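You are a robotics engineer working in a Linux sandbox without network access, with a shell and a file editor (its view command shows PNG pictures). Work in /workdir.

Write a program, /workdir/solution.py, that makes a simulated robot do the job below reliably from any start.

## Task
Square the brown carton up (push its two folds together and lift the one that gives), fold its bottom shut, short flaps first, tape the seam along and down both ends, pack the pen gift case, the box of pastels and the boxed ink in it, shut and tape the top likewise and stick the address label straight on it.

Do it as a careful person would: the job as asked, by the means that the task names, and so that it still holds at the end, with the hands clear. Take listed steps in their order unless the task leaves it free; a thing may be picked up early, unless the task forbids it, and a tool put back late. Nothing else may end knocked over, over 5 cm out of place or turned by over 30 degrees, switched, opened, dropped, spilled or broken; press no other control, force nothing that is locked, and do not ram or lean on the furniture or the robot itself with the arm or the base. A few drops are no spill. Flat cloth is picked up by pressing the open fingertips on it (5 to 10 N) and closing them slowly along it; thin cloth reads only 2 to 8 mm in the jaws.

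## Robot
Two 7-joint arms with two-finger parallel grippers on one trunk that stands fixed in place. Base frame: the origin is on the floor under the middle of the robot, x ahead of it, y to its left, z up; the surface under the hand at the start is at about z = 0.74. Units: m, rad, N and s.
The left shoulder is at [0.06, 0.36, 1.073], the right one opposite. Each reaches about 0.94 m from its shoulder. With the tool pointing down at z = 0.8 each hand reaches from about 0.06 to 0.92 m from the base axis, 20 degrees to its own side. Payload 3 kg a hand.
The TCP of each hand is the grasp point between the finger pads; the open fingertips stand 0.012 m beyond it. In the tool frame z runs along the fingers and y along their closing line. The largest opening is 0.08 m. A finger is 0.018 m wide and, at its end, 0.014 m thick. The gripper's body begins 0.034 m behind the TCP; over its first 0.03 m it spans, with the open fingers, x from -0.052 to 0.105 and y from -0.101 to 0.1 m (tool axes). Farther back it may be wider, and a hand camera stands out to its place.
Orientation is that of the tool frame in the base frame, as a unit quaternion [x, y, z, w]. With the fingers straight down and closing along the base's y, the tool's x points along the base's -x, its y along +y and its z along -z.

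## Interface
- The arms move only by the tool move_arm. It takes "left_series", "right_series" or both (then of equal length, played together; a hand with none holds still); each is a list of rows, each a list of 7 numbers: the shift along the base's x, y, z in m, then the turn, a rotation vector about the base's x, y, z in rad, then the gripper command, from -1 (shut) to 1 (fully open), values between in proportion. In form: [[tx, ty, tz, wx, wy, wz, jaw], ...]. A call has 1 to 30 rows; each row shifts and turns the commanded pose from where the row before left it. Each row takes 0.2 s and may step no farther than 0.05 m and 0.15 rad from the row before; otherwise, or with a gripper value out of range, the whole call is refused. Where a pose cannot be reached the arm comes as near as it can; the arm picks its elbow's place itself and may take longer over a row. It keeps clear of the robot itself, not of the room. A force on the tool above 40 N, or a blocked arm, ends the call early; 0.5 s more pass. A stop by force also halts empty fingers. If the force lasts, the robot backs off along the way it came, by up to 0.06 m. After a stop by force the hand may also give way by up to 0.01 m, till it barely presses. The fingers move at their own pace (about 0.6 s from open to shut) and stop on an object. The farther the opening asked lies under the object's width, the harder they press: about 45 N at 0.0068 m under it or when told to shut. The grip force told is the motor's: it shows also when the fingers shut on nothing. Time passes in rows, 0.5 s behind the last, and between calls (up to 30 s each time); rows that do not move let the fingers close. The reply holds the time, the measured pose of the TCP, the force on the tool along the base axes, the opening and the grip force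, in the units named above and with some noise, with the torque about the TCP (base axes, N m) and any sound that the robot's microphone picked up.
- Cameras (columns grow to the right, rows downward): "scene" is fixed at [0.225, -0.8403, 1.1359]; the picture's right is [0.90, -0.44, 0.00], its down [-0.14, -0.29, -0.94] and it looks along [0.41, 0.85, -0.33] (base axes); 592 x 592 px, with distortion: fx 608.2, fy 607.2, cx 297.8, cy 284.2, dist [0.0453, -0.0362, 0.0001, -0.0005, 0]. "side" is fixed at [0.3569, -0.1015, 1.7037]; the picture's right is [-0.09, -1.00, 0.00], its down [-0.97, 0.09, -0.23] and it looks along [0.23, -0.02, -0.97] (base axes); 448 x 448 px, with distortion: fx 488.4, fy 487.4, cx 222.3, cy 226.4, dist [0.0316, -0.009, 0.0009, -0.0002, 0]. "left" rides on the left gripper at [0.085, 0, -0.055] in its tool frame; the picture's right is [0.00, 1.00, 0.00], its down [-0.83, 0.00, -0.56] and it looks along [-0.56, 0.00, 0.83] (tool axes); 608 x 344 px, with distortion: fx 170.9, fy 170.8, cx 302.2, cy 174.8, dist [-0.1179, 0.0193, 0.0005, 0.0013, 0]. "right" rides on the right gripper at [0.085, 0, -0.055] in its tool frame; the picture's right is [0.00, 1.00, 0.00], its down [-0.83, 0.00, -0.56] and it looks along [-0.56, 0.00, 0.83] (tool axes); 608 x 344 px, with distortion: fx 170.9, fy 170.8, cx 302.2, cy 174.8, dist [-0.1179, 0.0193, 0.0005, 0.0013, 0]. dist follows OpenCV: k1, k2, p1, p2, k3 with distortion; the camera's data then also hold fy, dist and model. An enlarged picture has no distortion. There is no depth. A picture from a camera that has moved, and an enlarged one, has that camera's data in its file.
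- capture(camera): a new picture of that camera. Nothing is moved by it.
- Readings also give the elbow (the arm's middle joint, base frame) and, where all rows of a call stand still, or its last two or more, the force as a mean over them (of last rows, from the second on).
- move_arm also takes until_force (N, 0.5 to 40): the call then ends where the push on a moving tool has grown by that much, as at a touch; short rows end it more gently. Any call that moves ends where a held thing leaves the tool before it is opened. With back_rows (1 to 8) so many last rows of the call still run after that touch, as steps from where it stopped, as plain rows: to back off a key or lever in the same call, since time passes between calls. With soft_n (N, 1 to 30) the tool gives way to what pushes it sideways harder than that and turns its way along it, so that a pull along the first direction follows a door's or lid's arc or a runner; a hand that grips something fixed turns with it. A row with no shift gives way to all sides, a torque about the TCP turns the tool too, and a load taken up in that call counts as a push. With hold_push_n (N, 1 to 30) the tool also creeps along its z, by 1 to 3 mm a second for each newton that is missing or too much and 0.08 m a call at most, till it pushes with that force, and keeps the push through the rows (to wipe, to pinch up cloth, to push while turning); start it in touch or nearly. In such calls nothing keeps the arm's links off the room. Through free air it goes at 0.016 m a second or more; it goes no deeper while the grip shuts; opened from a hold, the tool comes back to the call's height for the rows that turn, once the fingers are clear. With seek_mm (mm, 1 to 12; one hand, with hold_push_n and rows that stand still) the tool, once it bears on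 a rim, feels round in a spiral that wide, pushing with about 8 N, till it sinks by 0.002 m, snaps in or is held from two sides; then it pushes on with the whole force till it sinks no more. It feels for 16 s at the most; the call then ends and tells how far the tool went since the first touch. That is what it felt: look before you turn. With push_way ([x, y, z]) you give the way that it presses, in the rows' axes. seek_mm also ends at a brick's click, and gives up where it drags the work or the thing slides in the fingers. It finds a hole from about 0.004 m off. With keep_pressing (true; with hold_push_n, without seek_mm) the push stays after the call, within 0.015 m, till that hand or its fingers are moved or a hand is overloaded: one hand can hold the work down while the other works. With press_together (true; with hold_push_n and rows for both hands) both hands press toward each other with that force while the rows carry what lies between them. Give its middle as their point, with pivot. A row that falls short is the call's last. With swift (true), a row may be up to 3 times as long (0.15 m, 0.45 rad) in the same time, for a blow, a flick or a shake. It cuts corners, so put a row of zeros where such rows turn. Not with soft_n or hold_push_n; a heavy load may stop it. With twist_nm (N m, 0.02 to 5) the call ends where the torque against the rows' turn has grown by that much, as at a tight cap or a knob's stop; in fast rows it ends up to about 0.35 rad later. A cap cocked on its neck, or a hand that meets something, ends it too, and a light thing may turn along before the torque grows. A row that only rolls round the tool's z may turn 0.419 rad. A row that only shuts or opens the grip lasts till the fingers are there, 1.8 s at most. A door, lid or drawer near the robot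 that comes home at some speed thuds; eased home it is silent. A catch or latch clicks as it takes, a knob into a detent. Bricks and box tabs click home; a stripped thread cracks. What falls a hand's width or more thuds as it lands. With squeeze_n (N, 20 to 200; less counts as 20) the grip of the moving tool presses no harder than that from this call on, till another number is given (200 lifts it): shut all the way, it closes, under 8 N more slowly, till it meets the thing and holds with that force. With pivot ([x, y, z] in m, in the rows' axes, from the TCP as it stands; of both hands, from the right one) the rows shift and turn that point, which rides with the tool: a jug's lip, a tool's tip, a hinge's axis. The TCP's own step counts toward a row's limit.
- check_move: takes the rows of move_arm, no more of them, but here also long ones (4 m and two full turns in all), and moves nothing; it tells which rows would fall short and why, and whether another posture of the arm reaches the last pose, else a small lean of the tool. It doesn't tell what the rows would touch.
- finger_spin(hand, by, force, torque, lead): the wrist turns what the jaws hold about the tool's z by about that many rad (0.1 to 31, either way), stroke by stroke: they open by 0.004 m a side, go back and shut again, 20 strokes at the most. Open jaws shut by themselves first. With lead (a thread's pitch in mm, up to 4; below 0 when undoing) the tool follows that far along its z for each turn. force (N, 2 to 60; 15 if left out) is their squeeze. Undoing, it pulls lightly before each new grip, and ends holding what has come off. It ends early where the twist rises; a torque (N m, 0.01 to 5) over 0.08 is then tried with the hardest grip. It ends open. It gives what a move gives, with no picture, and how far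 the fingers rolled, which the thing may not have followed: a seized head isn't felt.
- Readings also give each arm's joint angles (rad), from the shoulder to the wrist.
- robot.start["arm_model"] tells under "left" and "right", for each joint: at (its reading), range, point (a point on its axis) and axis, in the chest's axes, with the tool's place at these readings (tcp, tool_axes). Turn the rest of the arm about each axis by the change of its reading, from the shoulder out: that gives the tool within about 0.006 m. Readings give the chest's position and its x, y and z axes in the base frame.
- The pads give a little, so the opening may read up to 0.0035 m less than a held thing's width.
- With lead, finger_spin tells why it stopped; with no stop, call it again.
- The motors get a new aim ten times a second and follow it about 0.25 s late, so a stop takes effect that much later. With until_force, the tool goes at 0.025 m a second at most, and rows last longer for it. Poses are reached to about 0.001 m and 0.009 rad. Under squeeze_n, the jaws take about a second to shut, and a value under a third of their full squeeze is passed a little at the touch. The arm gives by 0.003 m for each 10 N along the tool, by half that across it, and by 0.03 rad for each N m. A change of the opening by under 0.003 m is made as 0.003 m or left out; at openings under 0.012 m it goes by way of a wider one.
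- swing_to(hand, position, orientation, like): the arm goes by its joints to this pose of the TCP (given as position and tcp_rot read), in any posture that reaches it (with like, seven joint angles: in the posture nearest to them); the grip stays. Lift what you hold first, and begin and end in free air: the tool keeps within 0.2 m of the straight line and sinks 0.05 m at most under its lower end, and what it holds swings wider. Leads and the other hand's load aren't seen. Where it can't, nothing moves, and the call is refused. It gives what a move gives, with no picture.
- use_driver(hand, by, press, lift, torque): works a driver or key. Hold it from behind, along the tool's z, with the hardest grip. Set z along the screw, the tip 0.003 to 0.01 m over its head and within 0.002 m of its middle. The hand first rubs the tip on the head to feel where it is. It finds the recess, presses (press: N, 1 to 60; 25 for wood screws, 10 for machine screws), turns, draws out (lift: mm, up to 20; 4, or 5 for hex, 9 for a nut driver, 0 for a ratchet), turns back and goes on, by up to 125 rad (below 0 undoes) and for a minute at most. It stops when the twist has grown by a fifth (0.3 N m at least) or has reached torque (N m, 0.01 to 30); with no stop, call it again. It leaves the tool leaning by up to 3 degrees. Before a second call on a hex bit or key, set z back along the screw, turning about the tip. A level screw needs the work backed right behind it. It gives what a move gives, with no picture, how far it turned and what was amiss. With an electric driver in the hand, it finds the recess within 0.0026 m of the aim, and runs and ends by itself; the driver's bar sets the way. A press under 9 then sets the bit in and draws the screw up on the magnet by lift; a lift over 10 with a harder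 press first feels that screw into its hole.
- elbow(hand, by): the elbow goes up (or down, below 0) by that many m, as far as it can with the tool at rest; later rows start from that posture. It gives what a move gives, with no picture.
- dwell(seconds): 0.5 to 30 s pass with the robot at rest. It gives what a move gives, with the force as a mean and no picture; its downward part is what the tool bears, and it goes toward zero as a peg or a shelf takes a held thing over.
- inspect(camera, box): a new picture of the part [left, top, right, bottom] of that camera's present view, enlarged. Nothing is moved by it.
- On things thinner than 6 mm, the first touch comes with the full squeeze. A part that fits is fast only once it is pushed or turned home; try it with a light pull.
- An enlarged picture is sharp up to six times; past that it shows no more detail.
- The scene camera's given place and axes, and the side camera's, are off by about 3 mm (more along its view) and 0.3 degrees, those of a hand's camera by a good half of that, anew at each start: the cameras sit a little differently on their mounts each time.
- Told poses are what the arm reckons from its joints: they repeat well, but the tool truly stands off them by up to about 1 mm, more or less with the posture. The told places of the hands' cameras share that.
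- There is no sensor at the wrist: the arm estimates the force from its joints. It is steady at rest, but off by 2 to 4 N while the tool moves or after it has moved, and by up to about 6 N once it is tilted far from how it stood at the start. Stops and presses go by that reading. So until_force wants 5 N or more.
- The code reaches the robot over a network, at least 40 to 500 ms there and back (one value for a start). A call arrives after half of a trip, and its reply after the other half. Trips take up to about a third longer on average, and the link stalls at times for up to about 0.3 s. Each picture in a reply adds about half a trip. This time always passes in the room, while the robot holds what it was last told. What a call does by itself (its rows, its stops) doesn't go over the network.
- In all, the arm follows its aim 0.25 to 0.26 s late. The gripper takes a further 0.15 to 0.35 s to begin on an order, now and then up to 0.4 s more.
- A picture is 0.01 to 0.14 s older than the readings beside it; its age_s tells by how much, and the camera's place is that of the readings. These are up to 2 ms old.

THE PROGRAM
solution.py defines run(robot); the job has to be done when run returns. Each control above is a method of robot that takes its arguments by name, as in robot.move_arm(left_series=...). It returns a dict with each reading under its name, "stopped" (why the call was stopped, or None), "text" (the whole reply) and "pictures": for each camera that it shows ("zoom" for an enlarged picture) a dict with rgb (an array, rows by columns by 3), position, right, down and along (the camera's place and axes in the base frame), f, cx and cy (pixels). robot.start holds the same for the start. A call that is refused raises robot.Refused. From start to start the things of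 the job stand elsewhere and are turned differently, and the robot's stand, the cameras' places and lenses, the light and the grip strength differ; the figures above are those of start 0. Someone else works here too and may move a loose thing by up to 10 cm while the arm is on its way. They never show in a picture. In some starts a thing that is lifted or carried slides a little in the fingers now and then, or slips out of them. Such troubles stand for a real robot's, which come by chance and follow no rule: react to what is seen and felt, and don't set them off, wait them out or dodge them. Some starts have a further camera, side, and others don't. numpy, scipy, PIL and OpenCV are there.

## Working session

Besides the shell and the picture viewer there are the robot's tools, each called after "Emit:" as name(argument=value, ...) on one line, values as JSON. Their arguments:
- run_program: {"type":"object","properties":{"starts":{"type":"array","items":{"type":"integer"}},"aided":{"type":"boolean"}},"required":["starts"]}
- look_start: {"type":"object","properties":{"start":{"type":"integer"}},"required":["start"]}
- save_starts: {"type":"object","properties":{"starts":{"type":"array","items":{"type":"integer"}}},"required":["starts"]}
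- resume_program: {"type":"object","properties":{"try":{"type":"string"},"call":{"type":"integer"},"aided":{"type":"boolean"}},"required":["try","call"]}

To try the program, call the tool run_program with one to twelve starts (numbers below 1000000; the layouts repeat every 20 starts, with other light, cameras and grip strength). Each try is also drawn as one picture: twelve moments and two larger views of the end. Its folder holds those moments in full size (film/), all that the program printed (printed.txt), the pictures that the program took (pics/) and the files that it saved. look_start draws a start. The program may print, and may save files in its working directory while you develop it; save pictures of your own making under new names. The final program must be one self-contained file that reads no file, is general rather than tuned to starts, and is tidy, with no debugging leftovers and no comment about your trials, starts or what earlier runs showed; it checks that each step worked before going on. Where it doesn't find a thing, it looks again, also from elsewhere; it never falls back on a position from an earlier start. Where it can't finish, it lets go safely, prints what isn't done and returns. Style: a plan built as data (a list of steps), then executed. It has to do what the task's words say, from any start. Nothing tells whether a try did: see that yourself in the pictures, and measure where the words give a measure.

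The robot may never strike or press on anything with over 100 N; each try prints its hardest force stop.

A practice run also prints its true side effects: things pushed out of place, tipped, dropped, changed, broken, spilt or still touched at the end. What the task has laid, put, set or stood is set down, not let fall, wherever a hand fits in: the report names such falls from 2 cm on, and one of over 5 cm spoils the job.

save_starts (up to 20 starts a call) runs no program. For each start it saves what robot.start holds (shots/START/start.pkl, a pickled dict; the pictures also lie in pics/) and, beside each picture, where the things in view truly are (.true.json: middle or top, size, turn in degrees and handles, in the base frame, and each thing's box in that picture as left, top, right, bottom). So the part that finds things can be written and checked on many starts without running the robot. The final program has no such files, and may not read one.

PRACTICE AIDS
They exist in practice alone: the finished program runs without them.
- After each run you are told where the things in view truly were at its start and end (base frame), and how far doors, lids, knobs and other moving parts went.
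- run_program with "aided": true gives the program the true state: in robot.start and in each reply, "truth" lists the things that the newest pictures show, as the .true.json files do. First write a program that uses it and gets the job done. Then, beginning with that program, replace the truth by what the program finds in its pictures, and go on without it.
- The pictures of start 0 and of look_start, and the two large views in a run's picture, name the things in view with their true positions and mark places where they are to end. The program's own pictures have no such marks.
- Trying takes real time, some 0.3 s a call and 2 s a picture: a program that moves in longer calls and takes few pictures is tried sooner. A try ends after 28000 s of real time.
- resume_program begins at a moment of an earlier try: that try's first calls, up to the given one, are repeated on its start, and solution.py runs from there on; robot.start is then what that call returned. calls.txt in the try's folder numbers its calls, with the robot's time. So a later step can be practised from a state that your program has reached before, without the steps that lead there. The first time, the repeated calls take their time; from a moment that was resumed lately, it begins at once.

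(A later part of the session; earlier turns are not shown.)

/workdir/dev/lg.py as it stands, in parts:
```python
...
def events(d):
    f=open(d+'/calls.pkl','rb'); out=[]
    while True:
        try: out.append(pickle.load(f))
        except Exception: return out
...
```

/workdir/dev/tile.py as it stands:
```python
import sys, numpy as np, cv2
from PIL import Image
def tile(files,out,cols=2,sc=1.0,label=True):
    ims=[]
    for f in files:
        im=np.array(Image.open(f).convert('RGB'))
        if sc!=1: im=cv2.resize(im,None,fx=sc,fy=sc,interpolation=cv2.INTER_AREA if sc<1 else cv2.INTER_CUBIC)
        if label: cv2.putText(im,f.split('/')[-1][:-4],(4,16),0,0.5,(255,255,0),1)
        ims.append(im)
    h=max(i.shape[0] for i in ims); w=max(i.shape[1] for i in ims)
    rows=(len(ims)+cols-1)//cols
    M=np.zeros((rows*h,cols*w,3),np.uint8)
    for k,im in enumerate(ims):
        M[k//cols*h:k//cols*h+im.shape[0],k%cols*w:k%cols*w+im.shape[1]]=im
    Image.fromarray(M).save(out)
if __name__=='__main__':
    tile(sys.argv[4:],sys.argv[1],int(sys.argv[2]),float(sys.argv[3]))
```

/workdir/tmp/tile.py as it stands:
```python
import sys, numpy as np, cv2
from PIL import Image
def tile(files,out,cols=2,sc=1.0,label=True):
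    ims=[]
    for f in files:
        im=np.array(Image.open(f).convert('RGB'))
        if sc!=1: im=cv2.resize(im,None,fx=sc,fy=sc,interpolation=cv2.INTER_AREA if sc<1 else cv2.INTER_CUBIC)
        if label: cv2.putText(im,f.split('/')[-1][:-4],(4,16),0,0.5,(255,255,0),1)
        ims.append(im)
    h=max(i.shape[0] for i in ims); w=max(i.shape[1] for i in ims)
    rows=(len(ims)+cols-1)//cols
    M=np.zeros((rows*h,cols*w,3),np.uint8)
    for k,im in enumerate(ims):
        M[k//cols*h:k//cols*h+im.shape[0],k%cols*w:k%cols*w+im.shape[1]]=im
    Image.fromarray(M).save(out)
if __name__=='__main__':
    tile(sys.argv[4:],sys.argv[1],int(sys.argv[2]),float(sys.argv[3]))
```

```bash
cd /workdir && cat dev/lg.py dev/go dev/hook.py dev/pv.py dev/tq.py dev/fl.py dev/mv.py; cat runs/115_start28/printed.txt | cut -c1-220; ls runs/115_start24/pics | grep zoom
```

```text
#!/usr/bin/env python3
# lg RUN [first_call [last_call]] [-e: events only]
import sys,glob,pickle,numpy as np
from scipy.spatial.transform import Rotation as Rot
def rundir(r): return sorted(glob.glob(f'/workdir/runs/{r}*'))
def events(d):
    f=open(d+'/calls.pkl','rb'); out=[]
    while True:
        try: out.append(pickle.load(f))
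        except Exception: return out
I=lambda a:','.join(str(int(round(x))) for x in a)
def short(o):
    if isinstance(o,(list,tuple)): return '('+','.join(short(x) for x in o)+')'
    if isinstance(o,(float,np.floating)): return f'{o:.3f}'.replace('0.','.',1) if abs(o)<1.5 else f'{o:.1f}'
    return str(o)
def truth_of(r): return {t['name'].replace('brown carton ',''):t for t in r.get('truth') or []}
def carton_line(T):
    o=''
    c=T.get('brown carton')
    if c: o+=f"C{I(np.array(c['centre'])*1000)} y{c['yaw']:.0f} t{c['tilt']:.0f}"
    for n in sorted(T):
        if 'now' in T[n] and (abs(T[n]['now'])>1.5 or 'wall' in n) and n not in('back wall','left wall'): o+=' '+''.join(w[0] for w in n.split()).upper()+f"={T[n]['now']:.0f}"
    return o
def call_line(n,x,tr=True):
    r=x['r']; ch=[c for c in x['chain'] if c[0] not in('move','shift','lower','grip','roll','view','look','search','wait')]
    o=f"{n} [{r.get('time_s',0):.0f}] "+'<'.join(f'{a}:{b}' if i==0 else a for i,(a,b) in enumerate(ch[:2]))
    if x['name']!='move_arm': o+=' '+x['name']
    if 'left_position' in r:
        for h in('left','right'):
            rows=x['kw'].get(h+'_series')
            if (rows and (np.abs(np.array(rows)[:,:6]).max()>1e-6 or len(x['kw'])>2 or x['chain'][1][0]=='grip')) or np.linalg.norm(r[h+'_contact_force'])>6 or x['kw'].get('hand')==h:
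                o+=f" |{h[0].upper()} {I(np.array(r[h+'_position'])*1000)} F{I(r[h+'_contact_force'])}"+(f" o{r[h+'_opening']*1000:.1f}/{r[h+'_grasp_force']:.0f}" if r[h+'_grasp_force']>4 else '')
    if r.get('stopped'): o+=' STOP '+str(r['stopped']).replace('the force on the tool','F').replace('stopped in ','')[:44]
    for k in r:
        if 'out of reach' in k: o+=f' SHORT {k[0]} '+str(r[k])[:70]
    if '-q' in sys.argv and 'right_elbow' in r: o+=' E'+I(np.array(r['right_elbow'])*1000)+' q'+','.join(f'{v:.1f}' for v in r['right_joint angles'])
    if r.get('heard'): o+=f" heard {str(r['heard'])[:40]}"
    if tr: o+='  '+carton_line(truth_of(r))
    return o
if __name__=='__main__':
    a=[x for x in sys.argv[1:] if x[0]!='-']; lo=int(a[1]) if len(a)>1 else 0; hi=int(a[2]) if len(a)>2 else 9999
    for d in rundir(a[0]):
        print('==',d); t=0; last=''
        for k,n,x in events(d):
            if k=='call': t=x['r'].get('time_s',t)
            if not lo<=n<=hi: continue
            if k=='call':
                if '-e' not in sys.argv and x['name']!='capture':
                    l=call_line(n,x,False); c=carton_line(truth_of(x['r'])) if '-t' in sys.argv else ''
                    print(l+('  '+c if c!=last else '')); last=c
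            elif k in('step','trouble','refused'): print('##',n,f'[{t:.0f}]',k,str(x)[:200])
            elif k=='observe': print('  ',n,'observe',x['result'],short(x['carton'][0]),short(x['carton'][2:]))
            elif k in('find','hover','feel','clearing','working_spot','squaring_spot'): print('  ',n,k,x['args'][0] if k in('find','hover') else '',short(x['result']) if k!='clearing' else [(n_,short(w[0]),short(w[-1]),h,p) for n_,w,h,p in x['result']])
#!/usr/bin/env python3
# go [plain] | go [from=RUN:STEP] [last=N] [stop=1] [snap=1]
import sys,glob,pickle
sys.path.insert(0,'/workdir/dev'); import mk
o=dict(a.split('=') if '=' in a else (a,1) for a in sys.argv[1:])
src=mk.source()
if 'plain' not in o:
    res=None
    if 'from' in o:
        r,s=o['from'].split(':'); d=glob.glob(f'/workdir/runs/{r}*')[0]; res=f'{d}/state{int(s):02d}.pkl'
        f=open(d+'/calls.pkl','rb')
        while True:
            k,n,x=pickle.load(f)
            if k=='step' and x[0]==int(s): print('resume',d.split('/')[-1],'call',n,x); break
    src+=open('/workdir/dev/hook.py').read()+f"\nRESUME={res!r}; LAST={int(o.get('last',99))}; STOP_AT_TROUBLE={int(o.get('stop',0))}; SNAP={int(o.get('snap',0))}\n"
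if 'exp' in o: src+=f"AT={int(o.get('at',0))}\n"+open(o['exp']).read()
compile(src,'solution.py','exec'); open('/workdir/solution.py','w').write(src)


# ================================================================ DEV HOOK
import pickle as _pk, sys as _sys, time as _time, traceback as _tb
_G = globals()


class _P(_pk.Pickler):
    def persistent_id(self, o):
        if isinstance(o, _Rec): return 'robot'
        if isinstance(o, type) and _G.get(o.__name__) is o: return o.__name__
        return None


class _Rec:
    def __init__(s, robot, n):
        s.r, s.start, s.Refused, s.n, s.out = robot, robot.start, robot.Refused, n, open('calls.pkl', 'wb')
        s.ev('start', {k: v for k, v in robot.start.items() if k not in ('pictures', 'arm_model')})
        s.job = None
    def ev(s, kind, data):
        _pk.dump((kind, s.n, data), s.out); s.out.flush()
    def __getattr__(s, name):
        def f(**kw):
            fr, chain = _sys._getframe(1), []
            while fr:
                if fr.f_code.co_name not in ('call', 'attempt', 'perform', 'run', '<lambda>', '<listcomp>', 'wrapped') and fr.f_globals is _G: chain.append((fr.f_code.co_name, fr.f_lineno))
                fr = fr.f_back
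            cpu = _time.process_time()
            try:
                r = getattr(s.r, name)(**kw)
            except s.Refused as e:
                s.ev('refused', (name, chain, str(e))); raise
            s.n += 1
            s.ev('call', dict(name=name, chain=chain, kw=kw, cpu=cpu, r={k: v for k, v in r.items() if k not in ('pictures',)}))
            return r
        return f


def _plain(o):
    if isinstance(o, tuple): return [_plain(x) for x in o]
    if isinstance(o, np.ndarray): return o.tolist()
    return o


def zoom(job, at, size=0.35, cam='scene'):
    rec = job.body.robot
    if not hasattr(zoom, cam): setattr(zoom, cam, rec.capture(camera=cam)['pictures'][cam])
    c = getattr(zoom, cam); d = np.array(at) - c['position']; z = d @ c['along']
    H, W = c['rgb'].shape[:2]; h = min(size * c['f'] / z / 2, H / 2 - 1)
    u, v = np.clip(c['cx'] + c['f'] * (d @ c['right']) / z, h, W - h), np.clip(c['cy'] + c['f'] * (d @ c['down']) / z, h, H - h)
    rec.inspect(camera=cam, box=[int(u - h), int(v - h), int(u + h), int(v + h)])


def run(robot):
    rec = _Rec(robot, 0)
    job, first = Job(rec), 0
    if RESUME:
        class U(_pk.Unpickler):
            def persistent_load(self, k): return rec if k == 'robot' else _G[k]
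        first, rec.n, old = U(open(RESUME, 'rb')).load()
        for a, b in ((job.body, old.body), (job.eyes, old.eyes)): a.__dict__.update({k: v for k, v in b.__dict__.items() if k != 'body'})
        job.__dict__.update({k: v for k, v in old.__dict__.items() if k not in ('body', 'eyes')})
    def spy(cls, name):
        f = getattr(cls, name)
        def wrapped(self, *a, **k):
            r = f(self, *a, **k)
            rec.ev(name, dict(args=[_plain(x) for x in a if not callable(x)], result=_plain(r) if name != 'clearing' else [(n, _plain(tuple(w)), h.hand, h.pinch) for n, w, h in r], carton=_plain(job.carton)))
            return r
        setattr(cls, name, wrapped)
    for cls, name in ((Job, 'observe'), (Job, 'find'), (Job, 'hover'), (Job, 'feel'), (Eyes, 'search'), (Room, 'clearing'), (Room, 'working_spot'), (Room, 'squaring_spot')):
        if name == 'working_spot' or name == 'squaring_spot':
            f = getattr(cls, name)
            def g(self, *a, f=f, name=name):
                r = f(self, *a); rec.ev(name, dict(args=[], result=_plain(r))); return r
            setattr(cls, name, g)
        elif hasattr(cls, name): spy(cls, name)
    global attempt
    _attempt = attempt
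    def attempt(robot, says, action, *arguments):
        try:
            action(*arguments)
        except (Trouble, robot.Refused) as trouble:
            rec.ev('trouble', (says, str(trouble)))
            print(f'{says}: {str(trouble)[:90]}')
            if SNAP: rec.capture(camera='scene')
            if STOP_AT_TROUBLE and 'left the tool' not in str(trouble): raise SystemExit
            return False
        return True
    if 'exp' in _G:
        rec.n = AT or rec.n
        if 'left_position' in robot.start: job.body.readings = robot.start
        if AT:
            job.body.aim = {h: job.body.pose(h)._replace(width=0.0 if job.body.readings[h + '_grasp_force'] > 5 else job.body.opening(h)) for h in HANDS}
        try: exp(job)
        except (Trouble, robot.Refused) as e: print('exp:', str(e)[:150]); rec.capture(camera='scene')
        return
    try:
        for index, step in list(enumerate(PLAN))[first:LAST + 1]:
            last, vs, job.eyes.last, job.eyes.views = job.eyes.last, job.eyes.views, None, []
            _P(open(f'state{index:02d}.pkl', 'wb')).dump((index, rec.n, job))
            job.eyes.last, job.eyes.views = last, vs
            rec.ev('step', (index, step.says))
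            if not perform(rec, job, step):
                attempt(rec, 'let go', job.let_go)
                print('Not done:', step.says)
                return
            if SNAP > 1 and step.do is Job.check_shut: attempt(rec, 'ends', ends, job)
        index += 1
        job.eyes.last, job.eyes.views = None, []
        _P(open(f'state{index:02d}.pkl', 'wb')).dump((index, rec.n, job))
        rec.ev('step', (index, 'end'))
        print('Done.')
    except SystemExit:
        print('stopped')


def ends(job):
    b = job.body; f = job.carton.spot; z = job.carton.shape.middle
    for hand, side in SIDES.items():
        target = f.world([side * HALF_L, 0, z + 0.015])
        pose = BASE.inside(f.pose(Pose(vec(side * 0.115, 0, z + 0.11), down(90 - 90 * side), 0.08)))
        b.travel_alone(BASE, hand, pose); b.move(BASE, **{hand: raised(hand, pose, pose.p[2])})
        c = b.call('capture', camera=hand)['pictures'][hand]; d = target - c['position']; k = d @ c['along']
        u, v = c['cx'] + c['f'] * (d @ c['right']) / k, c['cy'] + c['f'] * (d @ c['down']) / k
        b.call('inspect', camera=hand, box=[int(u - 88), int(v - 50), int(u + 88), int(v + 50)])
    job.stand_clear()
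"""helpers: load program, states and views of a run"""
import sys,glob,json,pickle; sys.path.insert(0,'/workdir/dev'); import mk; S=mk.load(); globals().update({k:v for k,v in S.__dict__.items() if k[0]!='_'})
from PIL import Image
def rd(r): return sorted(glob.glob(f'/workdir/runs/{r}*'))[0]
def state(r,i):
    class U(pickle.Unpickler):
        def persistent_load(s,k): return None if k=='robot' else getattr(S,k)
    return U(open(f'{rd(r)}/state{i:02d}.pkl','rb')).load()[2]
def pic(f):
    p=json.load(open(f[:-4]+'.json')); p['rgb']=np.array(Image.open(f).convert('RGB')); return p
def view(r,n,job=None):
    f=glob.glob(f'{rd(r)}/pics/{int(n):03d}_*.png')[0]; h='left' if 'left' in f else 'right'
    return View(pic(f),job.eyes.table_colour[h] if job else None)
def show(v):
    c=v.colours+v.table_colour; g=c[...,2]-(c[...,0]-c[...,1])/3
    return (np.exp(np.dstack([g+c[...,0],g,g-c[...,1]]))).clip(0,255).astype('u1')
def draw(im,v,faces,col=(255,0,0)):
    for q in v.project(faces): cv2.polylines(im,[np.round(q.clip(-9999,9999)).astype('i4')],True,col,1)
    return im
def save(ims,f='/workdir/tmp/v.png',cols=2):
    while len(ims)%cols: ims.append(ims[0]*0)
    Image.fromarray(np.vstack([np.hstack(ims[i:i+cols]) for i in range(0,len(ims),cols)])).save(f)
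import lg
def picno(r):
    """call number -> picture file, for captures"""
    d=rd(r); fs=sorted((f for f in glob.glob(d+'/pics/*.png') if not f.split('/')[-1].startswith('000')),key=lambda f:int(f.split('/')[-1].split('_')[0]))
    caps=[n for k,n,x in lg.events(d) if k=='call' and x['name'] in('capture','inspect')]
    assert len(caps)==len(fs),(len(caps),len(fs)); return dict(zip(caps,fs))
def views(r,calls,job):
    m=picno(r); out=[]; last=None
    for k,n,x in lg.events(rd(r)):
        if k=='start': last=x
        if k=='call' and 'left_position' in x['r']: last=x['r']
        if k=='call' and n in calls:
            h='left' if 'left' in m[n] else 'right'; job.body.readings=last
            v=View(pic(m[n]),job.eyes.table_colour[h],np.vstack([hand_balls(job.body.pose(o)) for o in HANDS])); v.position+=job.body.pose(h).R@job.eyes.offset[h]; out.append(v)
    return out
def crop(im,v,p,w=100,h=70,f=1.5):
    u=v.project(vec(*p)).astype(int).clip((w,h),(700-w,460-h)); return cv2.resize(im[u[1]-h:u[1]+h,u[0]-w:u[0]+w],None,fx=f,fy=f)
import sys; sys.path.insert(0,'/workdir/dev')
import lg,numpy as np
I=lg.I
for d in sum((lg.rundir(r) for r in sys.argv[1:]),[]):
    print('\n'+d.split('/')[-1],end=''); on=False; pf=None
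    for k,n,x in lg.events(d):
        if k=='step': on=False
        if k=='observe': yaw=np.radians(x['carton'][0][2]); R=np.array([[np.cos(yaw),-np.sin(yaw),0],[np.sin(yaw),np.cos(yaw),0],[0,0,1]])
        if k=='feel':
            if not on: print('\n ',n,end='')
            on=True; print(f" [{x['result']}]",end='')
        if k=='call' and on and x['kw'].get('right_series') and any(c[0]=='roll' for c in x['chain']):
            r=x['r']; F=np.array(r['right_contact_force'])@R; T=np.array(r['right_torque'])@R
            print(f" F{I(F[[0,2]])} T{100*T[1]:.0f} o{r['right_opening']*1000:.1f}{' '+str(r['heard'])[:12] if r.get('heard') else ''};",end='')
import sys; sys.path.insert(0,'/workdir/dev')
import lg,numpy as np
I=lg.I
for d in sum((lg.rundir(r) for r in sys.argv[1:]),[]):
    print(d.split('/')[-1]); cur=[];yaw=0;shown=0
    for k,n,x in lg.events(d):
        if k=='observe': yaw=np.radians(x['carton'][0][2]); R=np.array([[np.cos(yaw),-np.sin(yaw),0],[np.sin(yaw),np.cos(yaw),0],[0,0,1]])
        if k=='call' and any(c[0]=='feel' for c in x['chain']): cur.append((n,np.array(x['r']['right_contact_force'])@R,np.array(x['r']['right_torque'])@R,x['r']['right_grasp_force']))
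        elif cur:
            if shown<3 : 
                a=np.argmax(np.ptp([c[1] for c in cur],axis=0))
                print(' ',cur[0][0],'xyz'[a],' '.join(f'{c[1][a]:.1f}' for c in cur),'| T',' '.join(f'{100*(c[2][1]-cur[0][2][1]):.0f}' for c in cur),'g',cur[0][3],k,x['result'] if k=='feel' else '')
            shown+=1+3*(k!='feel'); cur=[]
"""things that moved without the robot"""
import sys; sys.path.insert(0,'/workdir/dev')
from pv import *
for d in sum((lg.rundir(r) for r in sys.argv[1:]),[]):
    r=d.split('/')[-1]
    try: last={n:t.spot for n,t in state(r,1).room.loose.items()}
    except Exception: continue
    touched=set()
    for k,n,x in lg.events(d):
        if k=='call':
            ch=[c[0] for c in x['chain']]
            if {'slide','lift_fold','lay_gun_down','turn_between_hands'}&set(ch) or ('grip' in ch): touched.add(cur)
        if k in('find','hover','observe'):
            cur=x['args'][0] if k!='observe' else CARTON; sp=Spot(*(x['carton'][0] if k=='observe' else x['result'][0] if k=='find' else x['result']))
            if cur in last and cur not in touched and sp.distance(last[cur])>0.015: print(r,n,k,cur,np.round(last[cur],3),np.round(sp,3))
            last[cur]=sp; touched.discard(cur)
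tape the bottom: no tape came off the roll
tape the bottom: left hand out of reach, approached as far as the arm can: row 1 (row 1: the arm would meet
tape the bottom: right hand out of reach, approached as far as the arm can: row 21 (row 21: the arm is stre
back off: right hand out of reach, approached as far as the arm can: row 1 (row 1: the arm is stretc
tape the bottom: right hand out of reach, approached as far as the arm can: row 23 (row 23: the arm is stre
back off: right hand out of reach, approached as far as the arm can: row 1 (row 1: the arm is stretc
tape the bottom: right hand out of reach, approached as far as the arm can: row 23 (row 23: the arm is stre
back off: right hand out of reach, approached as far as the arm can: row 1 (row 1: the arm is stretc
Not done: tape the bottom
226_zoom.json
226_zoom.png
231_zoom.json
231_zoom.png
470_zoom.json
470_zoom.png
475_zoom.json
475_zoom.png
```

```bash
cd /workdir && python dev/tile.py tmp/v.png 2 0.8 runs/115_start24/pics/*zoom.png; python dev/lg.py 115_start28 -e | tail -30; python dev/fl.py 115; python dev/tq.py 115
```

```text
   158 observe True (.482,-.274,216.2) (88.3,(43.5,47.0))
   160 find tape gun ((.513,-.701,13.4),None)
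   163 hover tape gun (.511,-.701,13.5)
   184 feel  -113.0
   189 feel  14
## 193 [393] trouble ('tape the bottom', 'no tape came off the roll')
   205 find tape gun ((.514,-.698,13.8),None)
   209 observe True (.197,.286,185.5) (96.6,(54.9,46.1))
   211 find tape gun ((.515,-.698,13.7),None)
   214 hover tape gun (.514,-.698,13.9)
## 231 [474] trouble ('tape the bottom', "left hand out of reach, approached as far as the arm can: row 1 (row 1: the arm would meet the robot's body; short by 0.026 m and 0.017 rad)")
   244 find tape gun ((.511,-.697,13.8),None)
   249 observe True (.500,-.318,240.9) (91.5,(45.0,45.0))
   251 find tape gun ((.512,-.697,13.7),None)
   254 hover tape gun (.511,-.697,13.8)
## 262 [547] trouble ('tape the bottom', 'right hand out of reach, approached as far as the arm can: row 21 (row 21: the arm is stretched; short by 0.008 m and 0.035 rad)')
## 266 [551] trouble ('back off', 'right hand out of reach, approached as far as the arm can: row 1 (row 1: the arm is stretched; short by 0.017 m and 0.0 rad)')
   275 find tape gun ((.513,-.698,13.2),None)
   279 observe True (.494,-.323,239.4) (87.8,(55.1,46.2))
   281 find tape gun ((.513,-.698,13.1),None)
   284 hover tape gun (.512,-.697,13.3)
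## 292 [608] trouble ('tape the bottom', 'right hand out of reach, approached as far as the arm can: row 23 (row 23: the arm is stretched; short by 0.018 m and 0.07 rad)')
## 296 [613] trouble ('back off', 'right hand out of reach, approached as far as the arm can: row 1 (row 1: the arm is stretched; short by 0.015 m and 0.0 rad)')
   305 find tape gun ((.513,-.699,13.6),None)
   309 observe True (.494,-.322,239.2) (87.6,(55.4,47.4))
   311 find tape gun ((.513,-.699,13.5),None)
   314 hover tape gun (.512,-.699,13.6)
## 322 [670] trouble ('tape the bottom', 'right hand out of reach, approached as far as the arm can: row 23 (row 23: the arm is stretched; short by 0.017 m and 0.07 rad)')
## 326 [675] trouble ('back off', 'right hand out of reach, approached as far as the arm can: row 1 (row 1: the arm is stretched; short by 0.015 m and 0.0 rad)')
   335 find tape gun ((.451,-.601,13.3),None)
115_start23
115_start24
  138 x -0.3 -0.4 -0.5 0.0 0.1 -0.3 -1.6 -3.6 | T 0 0 -1 9 4 -6 31 58 g 21.3 feel -110.5
  147 z -3.9 -3.2 -2.9 -0.2 5.8 | T 0 1 1 -7 -27 g 20.4 feel 12
  159 x 3.8 5.7 5.4 5.4 6.0 5.8 5.4 5.5 | T 0 -17 -18 -14 -5 -15 -20 -19 g 20.0 feel 110
115_start28
  178 x -2.9 -1.9 -1.4 -3.3 -3.1 -2.9 -5.2 | T 0 2 0 -7 -3 -6 28 g 22.6 feel -113.0
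  186 z -4.9 -4.6 -1.2 3.7 | T 0 -2 -7 -27 g 22.0 feel 14
115_start39
  180 x 0.9 0.2 0.9 0.7 0.6 1.2 -1.5 -2.2 | T 0 -15 -6 -16 -15 -10 42 59 g 19.9 feel -110.5
  189 z -5.5 -5.5 1.2 | T 0 -13 -19 g 20.0 feel 16
  199 x 2.6 7.4 | T 0 -19 g 19.7 feel 122

115_start23
115_start24
  145 [-110.5] F-1,-5 T-18 o22.1; [12] F-2,6 T-38 o22.1; F-1,3 T-6 o22.1 rip, rip, ri; F-2,2 T6 o22.1 rip, rip; F1,-4 T-34 o22.1; [110] F4,-3 T-90 o25.3 rip; F1,-5 T-34 o24.6; F2,-4 T-61 o24.4 snap; F-1,-4 T-39 o23.0; F0,-4 T-26 o22.1;
  372 [-105.5] F0,-3 T-26 o22.1; [12] F-3,6 T-38 o22.1; F-1,3 T6 o22.1 rip, rip, ri; F1,0 T12 o22.1 rip, rip; F0,-4 T-39 o22.1; [110] F6,-3 T-78 o25.3 rip, snap, r; F0,-3 T-30 o24.6; F1,-4 T-31 o24.4; F3,-4 T-51 o24.4; F4,-2 T-51 o24.2 snap; F1,-5 T-25 o23.0; F0,-5 T-14 o22.1;
115_start28
  184 [-113.0] F-2,-5 T-19 o21.9; [14] F-4,5 T-39 o21.9; F-3,-2 T-3 o21.9; F-2,0 T6 o21.9; F-2,-5 T-44 o21.9; F-2,-5 T-27 o21.9; F-1,-4 T-33 o21.9; F2,-7 T-2 o21.9; F-1,-7 T-19 o21.9; F-1,-6 T-13 o21.9;
115_start39
  187 [-110.5] F0,-5 T-8 o22.0; [16] F-1,2 T-7 o22.0; F-1,4 T26 o22.0 rip, rip, ri; F0,-1 T31 o22.1 rip; F3,-4 T-18 o22.0; [122] F6,-3 T-49 o22.6 rip; F3,-4 T-21 o22.8; F2,-7 T-10 o22.8; F2,-5 T-8 o22.8; F3,-5 T-17 o22.8; F2,-5 T-11 o22.8; F3,-4 T-1 o22.0; F2,-4 T3 o22.0; F2,-5 T-6 o22.0; F2,-4 T-0 o22.0; F3,-5 T0 o22.0; F2,-4 T1 o22.0; F1,-5 T-11 o22.0; F2,-4 T-6 o22.0;
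```

View /workdir/tmp/v.png

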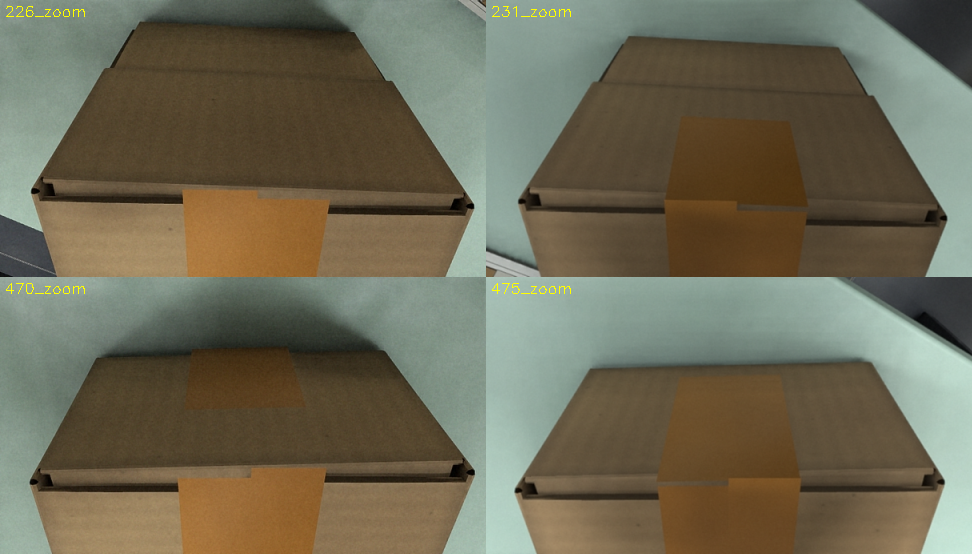

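```bash
cd /workdir && python dev/tq.py 113 114 | cut -c1-200; echo; python dev/fl.py 113 114; ls runs/11[0-4]*/pics/*zoom.png | wc -l; ls runs/*/pics/*zoom.png | cut -d/ -f2 | uniq -c | tail -20
```

```text
113_start0
  229 [-108.0] F4,-6 T6 o21.8 rip, rip; [12] F1,-1 T-25 o21.8 rip; F1,-2 T12 o21.8 rip, rip, ri; F2,0 T60 o21.8 rip, rip; F2,-6 T-22 o21.8; [118] F9,-4 T-87 o21.8 rip, rip; F3,-6 T5 o22.2; F3,-6 T-6 o
  441 [-110.5] F1,-5 T4 o21.8 snap, rip, r; [10] F0,3 T-21 o21.8; F1,2 T-2 o21.8 rip, rip, ri; F0,1 T48 o21.8 rip, rip; F1,-4 T-12 o21.8; [118] F8,-3 T-85 o21.8 rip; F4,-5 T-22 o21.8 rip; F3,-4 T-25 o
113_start1
  218 [-108.0] F2,-5 T-6 o22.0 rip, rip; [8] F0,2 T-33 o22.0; F-1,5 T13 o22.0 rip, rip, ri; F0,1 T36 o22.1 rip, rip; F0,-3 T-44 o22.0; [114] F10,-3 T-104 o22.1 rip, rip; F2,-5 T-34 o22.1; F3,-5 T-44 o
113_start2
113_start9
  147 [-105.5] F-3,-4 T10 o22.0 rip, rip; [8] F-4,2 T-21 o22.0 rip; F-4,7 T41 o22.0 rip, rip, ri; F-2,-1 T53 o22.3 rip, rip; F-3,-6 T-16 o22.0; [114] F5,-5 T-64 o22.3 rip, rip; F-2,-6 T-3 o22.7; F-3,-
  380 [-103.0] F-3,-5 T-16 o22.0 snap, rip, r; [8] F-3,2 T-16 o22.0; F-3,2 T22 o22.0 rip, rip, ri; F-1,-2 T48 o22.3 rip; F-3,-6 T-7 o22.0; [118] F2,-5 T-53 o22.3 rip; F-2,-5 T-1 o22.3 rip; F-1,-5 T-3 
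114_start22
  185 [-108.0] F-3,-2 T-51 o22.1 rip, rip; [14] F-4,7 T-54 o22.1; F-3,7 T-23 o22.1 rip, rip, ri; F-2,3 T-11 o22.1 rip; F-4,-3 T-83 o22.1 rip, rip; F-3,-1 T-50 o22.1; F-2,-2 T-51 o22.1; [-120.5] F-1,-2
114_start24
114_start25
114_start28
114_start33
  180 [-110.5] F1,-4 T0 o22.1 rip, rip; [8] F0,8 T-17 o22.1 rip; F0,7 T36 o22.1 rip, rip, ri; F3,3 T31 o22.4 rip, rip; F1,-2 T-26 o22.1; [114] F10,-1 T-78 o22.1 rip; F1,-2 T-23 o22.1 rip; F1,-2 T-17 o
  422 [-108.0] F2,-2 T3 o22.1 snap, rip, r; [8] F1,4 T-25 o22.1; F0,4 T14 o22.1 rip, rip, ri; F1,-1 T17 o22.1 rip, rip; F0,-3 T-32 o22.1; [116] F9,-2 T-79 o22.1 rip; F1,-3 T-18 o22.1 rip; F2,-2 T-21 o
114_start39

113_start0
  221 x 1.3 0.7 1.3 1.8 1.5 -0.3 -2.4 -3.4 -5.0 | T 0 0 1 2 1 35 79 108 122 g 44.6 feel -108.0
  231 z -5.9 -5.1 -4.4 -4.9 -0.5 | T 0 3 -3 0 -19 g 44.7 feel 12
  243 x 2.0 8.3 10.6 | T 0 -46 -68 g 45.1 feel 118
113_start1
  210 x 1.0 1.5 1.0 0.2 0.7 1.4 -1.4 -3.7 -5.2 | T 0 0 1 -2 2 7 37 88 115 g 41.0 feel -108.0
  220 z -4.9 -4.5 -3.9 -4.1 -3.9 -4.1 2.3 | T 0 -3 -4 -6 -7 -8 -32 g 41.2 feel 8
  234 x 0.6 1.7 4.7 7.2 10.0 | T 0 -3 -28 -53 -65 g 40.5 feel 114
113_start2
113_start9
  138 x -2.4 -3.8 -3.8 -2.6 -2.7 -5.7 -6.9 -7.0 -6.3 -7.9 | T 0 -4 -4 -1 -0 23 57 76 80 81 g 24.6 feel -105.5
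  149 z -4.6 -5.4 -6.2 -5.8 -5.8 -1.1 4.3 | T 0 -1 0 -0 -4 -11 -31 g 25.0 feel 8
  163 x -2.1 -1.4 3.0 3.4 5.2 | T 0 -4 -36 -48 -53 g 25.1 feel 114
114_start22
  177 x -2.5 -3.2 -2.9 -2.4 -2.6 -3.2 -3.9 -5.7 -8.0 | T 0 0 8 7 -9 -2 2 23 66 g 30.2 feel -108.0
  187 z -2.0 -1.9 1.3 7.2 | T 0 -1 -7 -26 g 30.2 feel 14
  198 x 0.6 4.8 4.3 5.0 4.9 4.0 5.0 5.6 4.5 | T 0 -16 -19 -29 -31 -46 -50 -48 -37 g 29.8 trouble 
114_start24
  152 x -1.5 -1.4 -1.8 -1.0 -1.2 -1.0 -1.8 -4.5 -5.2 -4.8 -5.0 -5.7 -5.0 -6.2 | T 0 -5 -0 0 5 3 21 58 64 71 71 67 70 74 g 20.9 trouble 
114_start25
  161 x -2.5 -1.5 -1.1 -0.5 -0.3 -0.7 -2.9 -5.0 -5.4 -5.8 -6.6 -6.2 -5.9 -5.6 | T 0 -3 4 -2 -8 11 37 50 87 84 69 88 80 78 g 24.7 trouble 
114_start28
  196 x -3.2 -3.4 -3.1 -3.2 -2.8 -2.5 -4.7 -6.0 -6.9 -7.1 -7.8 -7.4 -6.7 -6.4 | T 0 3 2 1 1 2 19 53 67 75 77 74 83 91 g 21.8 trouble 
114_start33
  173 x 2.1 1.7 1.3 0.9 1.5 -0.2 -2.4 -3.7 | T 0 4 -6 -1 1 13 49 76 g 34.7 feel -110.5
  182 z -3.3 -3.4 -3.2 -3.1 -3.1 -0.2 5.7 | T 0 11 11 2 -4 -18 -31 g 33.9 feel 8
  196 x 1.1 2.0 2.8 6.5 9.1 | T 0 1 -5 -52 -58 g 33.4 feel 114
114_start39
  164 x 1.3 1.5 1.5 1.3 1.3 1.0 -1.0 -1.9 -3.5 -2.7 -2.7 -2.4 -3.1 -2.4 | T 0 -8 -3 -8 -13 20 45 61 52 60 63 55 66 70 g 20.0 trouble 
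18
      4 101_start15
      1 102_start15
      1 103_start15
      1 104_start15
      4 106_start15
      1 107_start15
      2 108_start15
      1 109_start15
      1 110_start15
      1 111_start15
      1 112_start15
      4 113_start0
      1 113_start1
      4 113_start9
      2 114_start22
      4 114_start33
      4 115_start24
```

```bash
cd /workdir && ls runs/113_start0 runs/115_start24; ls tmp | head -100; ls runs | wc -l
```

```text
runs/113_start0:
calls.pkl
calls.txt
film
film.png
pics
printed.txt
solution.py
state00.pkl
state01.pkl
state02.pkl
state03.pkl
state04.pkl
state05.pkl
state06.pkl
state07.pkl
state08.pkl
state09.pkl
state10.pkl
state11.pkl
state12.pkl
state13.pkl
state14.pkl
state15.pkl
state16.pkl
state17.pkl
state18.pkl
state19.pkl
state20.pkl
state21.pkl
state22.pkl
state23.pkl
state24.pkl
state25.pkl

runs/115_start24:
calls.pkl
calls.txt
film
film.png
pics
printed.txt
solution.py
state00.pkl
state01.pkl
state02.pkl
state03.pkl
state04.pkl
state05.pkl
state06.pkl
state07.pkl
state08.pkl
state09.pkl
state10.pkl
state11.pkl
state12.pkl
state13.pkl
state14.pkl
state15.pkl
state16.pkl
state17.pkl
state18.pkl
state19.pkl
state20.pkl
state21.pkl
state22.pkl
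state23.pkl
state24.pkl
state25.pkl
S_all.py
a.png
col.py
e1.py
e2.py
ik1.py
ik2.py
k1.py
k2.py
k3.py
k4.py
k5.py
k6.py
k7.py
k8.py
k9.py
ks.py
ks2.py
m_right.png
m_scene.png
m_side.png
mont.py
ortho.py
scenes.pkl
survey.py
sv.py
t1.py
t10.py
t11.py
t12.py
t13.py
t14.py
t2.py
t3.py
t4.py
t5.py
t6.py
t7.py
t8.py
t9.py
tile.py
v.png
w.png
137
```

```bash
cd /workdir && python dev/tile.py tmp/v.png 4 0.5 runs/113_start0/pics/*zoom.png runs/113_start9/pics/*zoom.png runs/114_start33/pics/*zoom.png; grep -n "def feel" -A 50 runs/114_start33/solution.py | grep -n "feel\|roll(" 
```

```text
1:1451:    def feel(self, frame, pose_at, places, back, force):
22:1472-        def roll(*places, step=0.004, swing=3.4):
27:1477-        roll((0, 100, 0, 120), (-137, 100, -8), (-137, -50, -8), step=0.018, swing=4.6)
32:1482-        wall = self.feel(frame, lambda along: gun(along, -50, -8), np.arange(-128, -94, 2.5), -X, 5)
34:1484-        roll((wall, 8, -8), (wall + 3, 19, -8), (-95, 22, -5))
35:1485-        top = self.feel(frame, lambda up: gun(-95, up, -5), np.arange(20, -4, -2), Z, 5)
36:1486-        roll((-85, top, -2))
38:1488-        roll((-40, top, 3), (0, top, 6), (50, top, 12), (95, top, 20), (100, top - 5, 50), step=0.008, swing=2.6)
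43:1493-        roll((100, top - 7, 68), (107, top - 8, 68), (112, 16, 68), (126, 5, 68))
44:1494-        wall = self.feel(frame, lambda along: gun(along, -10, 68), np.r_[126, np.arange(120, 104, -2)], X, 7)
45:1495-        roll((wall, -40, 68))
48:1498-            roll((wall + (68 - lean) / 4, -43, lean), step=0.008, swing=5)
```

View /workdir/tmp/v.png

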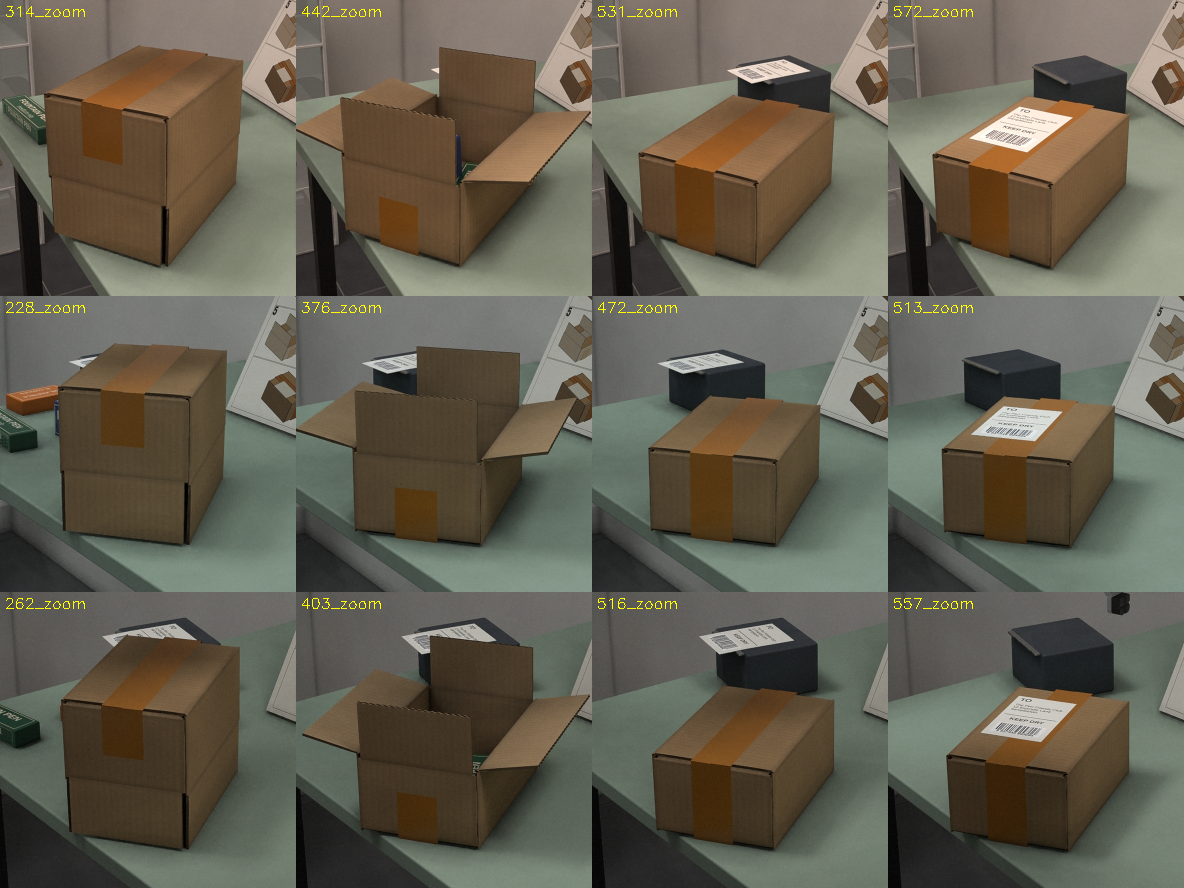

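```bash
cd /workdir && python - <<'E'
import sys; sys.path.insert(0,'dev')
import lg
seen={}
for k,n,x in lg.events('runs/113_start0'):
    if k=='call':
        for t in x['r'].get('truth') or []: seen[t['name']]=(n,t)
for a,(n,t) in seen.items():
    if 'carton ' not in a: print(n,str(t)[:420])
E
python dev/lg.py 115_start28 168 210 | cut -c1-170; ls runs/115_start28/film runs/115_start28/pics/*scene.png
```

```text
517 {'name': 'brown carton', 'centre': [0.486, -0.174, 0.79], 'size': [0.21, 0.096, 0.004], 'yaw': 35.0, 'tilt': 90, 'foot_top_z': [0.742, 0.838]}
517 {'name': 'pen gift case', 'centre': [0.535, -0.266, 0.76], 'size': [0.155, 0.042, 0.026], 'yaw': 46.0, 'tilt': 0, 'foot_top_z': [0.747, 0.773]}
517 {'name': 'box of pastels', 'centre': [0.494, -0.232, 0.758], 'size': [0.092, 0.052, 0.024], 'yaw': 47.0, 'tilt': 3, 'foot_top_z': [0.743, 0.773]}
517 {'name': 'boxed ink', 'centre': [0.52, -0.219, 0.798], 'size': [0.048, 0.048, 0.052], 'yaw': -146.0, 'tilt': 3, 'foot_top_z': [0.77, 0.825]}
517 {'name': 'address label', 'centre': [0.518, -0.213, 0.84], 'size': [0.076, 0.114, 0.0], 'yaw': -56.0, 'tilt': 0, 'foot_top_z': [0.839, 0.84]}
488 {'name': 'label feeder', 'centre': [0.732, 0.026, 0.777], 'size': [0.12, 0.118, 0.075], 'yaw': -85.0, 'tilt': 0, 'foot_top_z': [0.74, 0.815]}
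517 {'name': 'blue tape gun', 'centre': [0.69, -0.564, 0.769], 'size': [0.307, 0.125, 0.058], 'yaw': 3.0, 'tilt': 0, 'foot_top_z': [0.74, 0.798], 'handles': [[0.597, -0.585, 0.769]]}
472 {'name': 'green picture leaf', 'centre': [0.785, -0.772, 0.756], 'size': [0.116, 0.056, 0.005], 'yaw': 0.0, 'tilt': 0, 'foot_top_z': [0.754, 0.758]}
469 {'name': 'yellow picture leaf', 'centre': [0.785, -0.852, 0.756], 'size': [0.116, 0.056, 0.005], 'yaw': 0.0, 'tilt': 0, 'foot_top_z': [0.754, 0.758]}
469 {'name': 'long leaf rest', 'centre': [0.785, -0.852, 0.747], 'size': [0.208, 0.096, 0.014], 'yaw': -90.0, 'tilt': 0, 'foot_top_z': [0.74, 0.754]}
209 {'name': 'blue picture leaf', 'centre': [0.785, -0.932, 0.756], 'size': [0.116, 0.056, 0.005], 'yaw': 0.0, 'tilt': 0, 'foot_top_z': [0.754, 0.758]}
== /workdir/runs/115_start28
168 [338] take_gun:1440<tape |R 570,-687,868 F0,0,-3 o21.9/22
169 [341] take_gun:1441<tape |R 450,-702,1079 F0,0,-4 o21.9/22
170 [344] travel:558<tape |L 375,-104,1080 F0,0,2
171 [350] tape:1488 |R 614,-250,1178 F2,-2,-7 o21.9/22
172 [354] tape:1488 |R 643,-154,1024 F1,0,-5 o21.9/22
173 [356] reach_under:528<tape |L 411,-200,1046 F1,-1,0 SHORT l row 5 (row 5: the arm would meet the other arm; short by 0.027 m and 0
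174 [358] reach_under:530<tape elbow |R 644,-154,1025 F2,-1,-5 o21.9/22
175 [359] reach_under:528<tape |L 449,-299,976 F1,0,2
176 [362] tape:1490 |L 449,-300,924 F0,0,9
177 [364] tape:1491 |L 449,-300,921 F0,0,18
178 [365] feel:1459<tape |L 449,-300,921 F0,0,17 |R 635,-161,1025 F3,1,-6 o21.9/23
179 [366] feel:1459<tape |L 449,-300,921 F0,0,18 |R 634,-163,1024 F2,0,-6 o21.9/22
180 [367] feel:1459<tape |L 449,-300,921 F0,0,18 |R 632,-164,1024 F2,0,-6 o21.9/22
181 [368] feel:1459<tape |L 449,-300,921 F0,0,18 |R 630,-166,1024 F3,1,-6 o21.9/22
182 [368] feel:1459<tape |L 449,-300,921 F1,0,18 |R 628,-167,1025 F4,0,-6 o21.9/22
183 [369] feel:1459<tape |L 449,-300,921 F0,0,18 |R 626,-169,1025 F3,1,-6 o21.9/22
184 [370] feel:1459<tape |L 449,-300,921 F0,0,17 |R 625,-170,1025 F5,2,-6 o21.9/22
   184 feel  -113.0
185 [375] tape:1496 |L 449,-300,921 F0,0,18 |R 602,-186,1100 F2,0,-5 o21.9/22
186 [376] feel:1459<tape |L 449,-300,921 F0,0,18 |R 602,-186,1098 F3,0,-5 o21.9/22
187 [377] feel:1459<tape |L 449,-300,921 F0,0,17 |R 603,-186,1096 F2,-1,-5 o21.9/21
188 [378] feel:1459<tape |L 449,-300,921 F0,0,17 |R 602,-186,1095 F2,-1,-1 o21.9/22
189 [379] feel:1459<tape |L 449,-300,921 F1,0,17 |R 603,-186,1095 F2,0,4 o21.9/22
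   189 feel  14
190 [380] tape:1498 |L 449,-300,921 F1,0,17 |R 587,-197,1097 F4,1,5 o21.9/22
191 [383] tape:1499 |L 359,-178,999 F1,-1,0
192 [390] tape:1500 |R 405,-331,1099 F4,-1,-2 o21.9/22
193 [393] tape:1500 |R 313,-397,1058 F2,0,0 o21.9/22
## 193 [393] trouble ('tape the bottom', 'no tape came off the roll')
195 [395] back_off:1624 |L 355,-182,1039 F1,-1,1
196 [397] withdraw_gun:1469<back_off |L 376,-104,1080 F0,-1,2
197 [401] withdraw_gun:1470<back_off |R 585,-348,1182 F1,-2,-6 o21.9/22
198 [407] lay_gun_down:1446<tape |R 450,-701,1081 F1,1,-4 o21.9/22
199 [411] lay_gun_down:1447<tape |R 571,-686,783 F1,0,-3 o21.9/22
200 [413] lay_gun_down:1448<tape |R 571,-686,769 F0,1,-1 o21.9/22 STOP row 7 (right hand): F changed by as much as 
201 [415] lay_gun_down:1449<tape |R 571,-686,769 F1,1,2
202 [416] lay_gun_down:1450<tape |R 571,-686,848 F1,1,1
203 [418] rise:540<travel |R 571,-686,1001 F0,1,1
204 [420] travel:558<find |L 420,251,1080 F0,1,0 |R 481,-684,1001 F1,1,1
   205 find tape gun ((.514,-.698,13.8),None)
206 [422] rise:540<travel |L 420,250,1110 F1,-1,0 |R 481,-685,1110 F1,0,1
207 [428] travel:558<observe |L 481,-114,1110 F-1,0,0 |R 483,-434,1110 F1,-1,-1
   209 observe True (.197,.286,185.5) (96.6,(54.9,46.1))
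210 [432] travel:558<find |L 420,250,1080 F0,0,0 |R 483,-682,999 F0,1,2
runs/115_start28/pics/000_scene.png
runs/115_start28/pics/233_scene.png
runs/115_start28/pics/274_scene.png
runs/115_start28/pics/307_scene.png
runs/115_start28/pics/311_scene.png
runs/115_start28/pics/338_scene.png
runs/115_start28/pics/342_scene.png
runs/115_start28/pics/369_scene.png
runs/115_start28/pics/373_scene.png

runs/115_start28/film:
00_0s.png
01_41s.png
02_76s.png
03_102s.png
04_143s.png
05_207s.png
06_293s.png
07_393s.png
08_527s.png
09_583s.png
10_645s.png
11_697s.png
```

```bash
cd /workdir && ls runs/115_start28/pics | grep png | sed -n '55,75p' | tr '\n' ' '; python dev/tile.py tmp/v.png 2 1 runs/115_start28/film/07_393s.png runs/115_start28/pics/233_scene.png; python -c "
from PIL import Image; print(Image.open('/workdir/tmp/v.png').size)"
```

```text
323_right.png 326_right.png 329_right.png 338_scene.png 342_scene.png 350_right.png 353_left.png 354_right.png 356_right.png 360_right.png 369_scene.png 373_scene.png 381_right.png (1280, 592)
```

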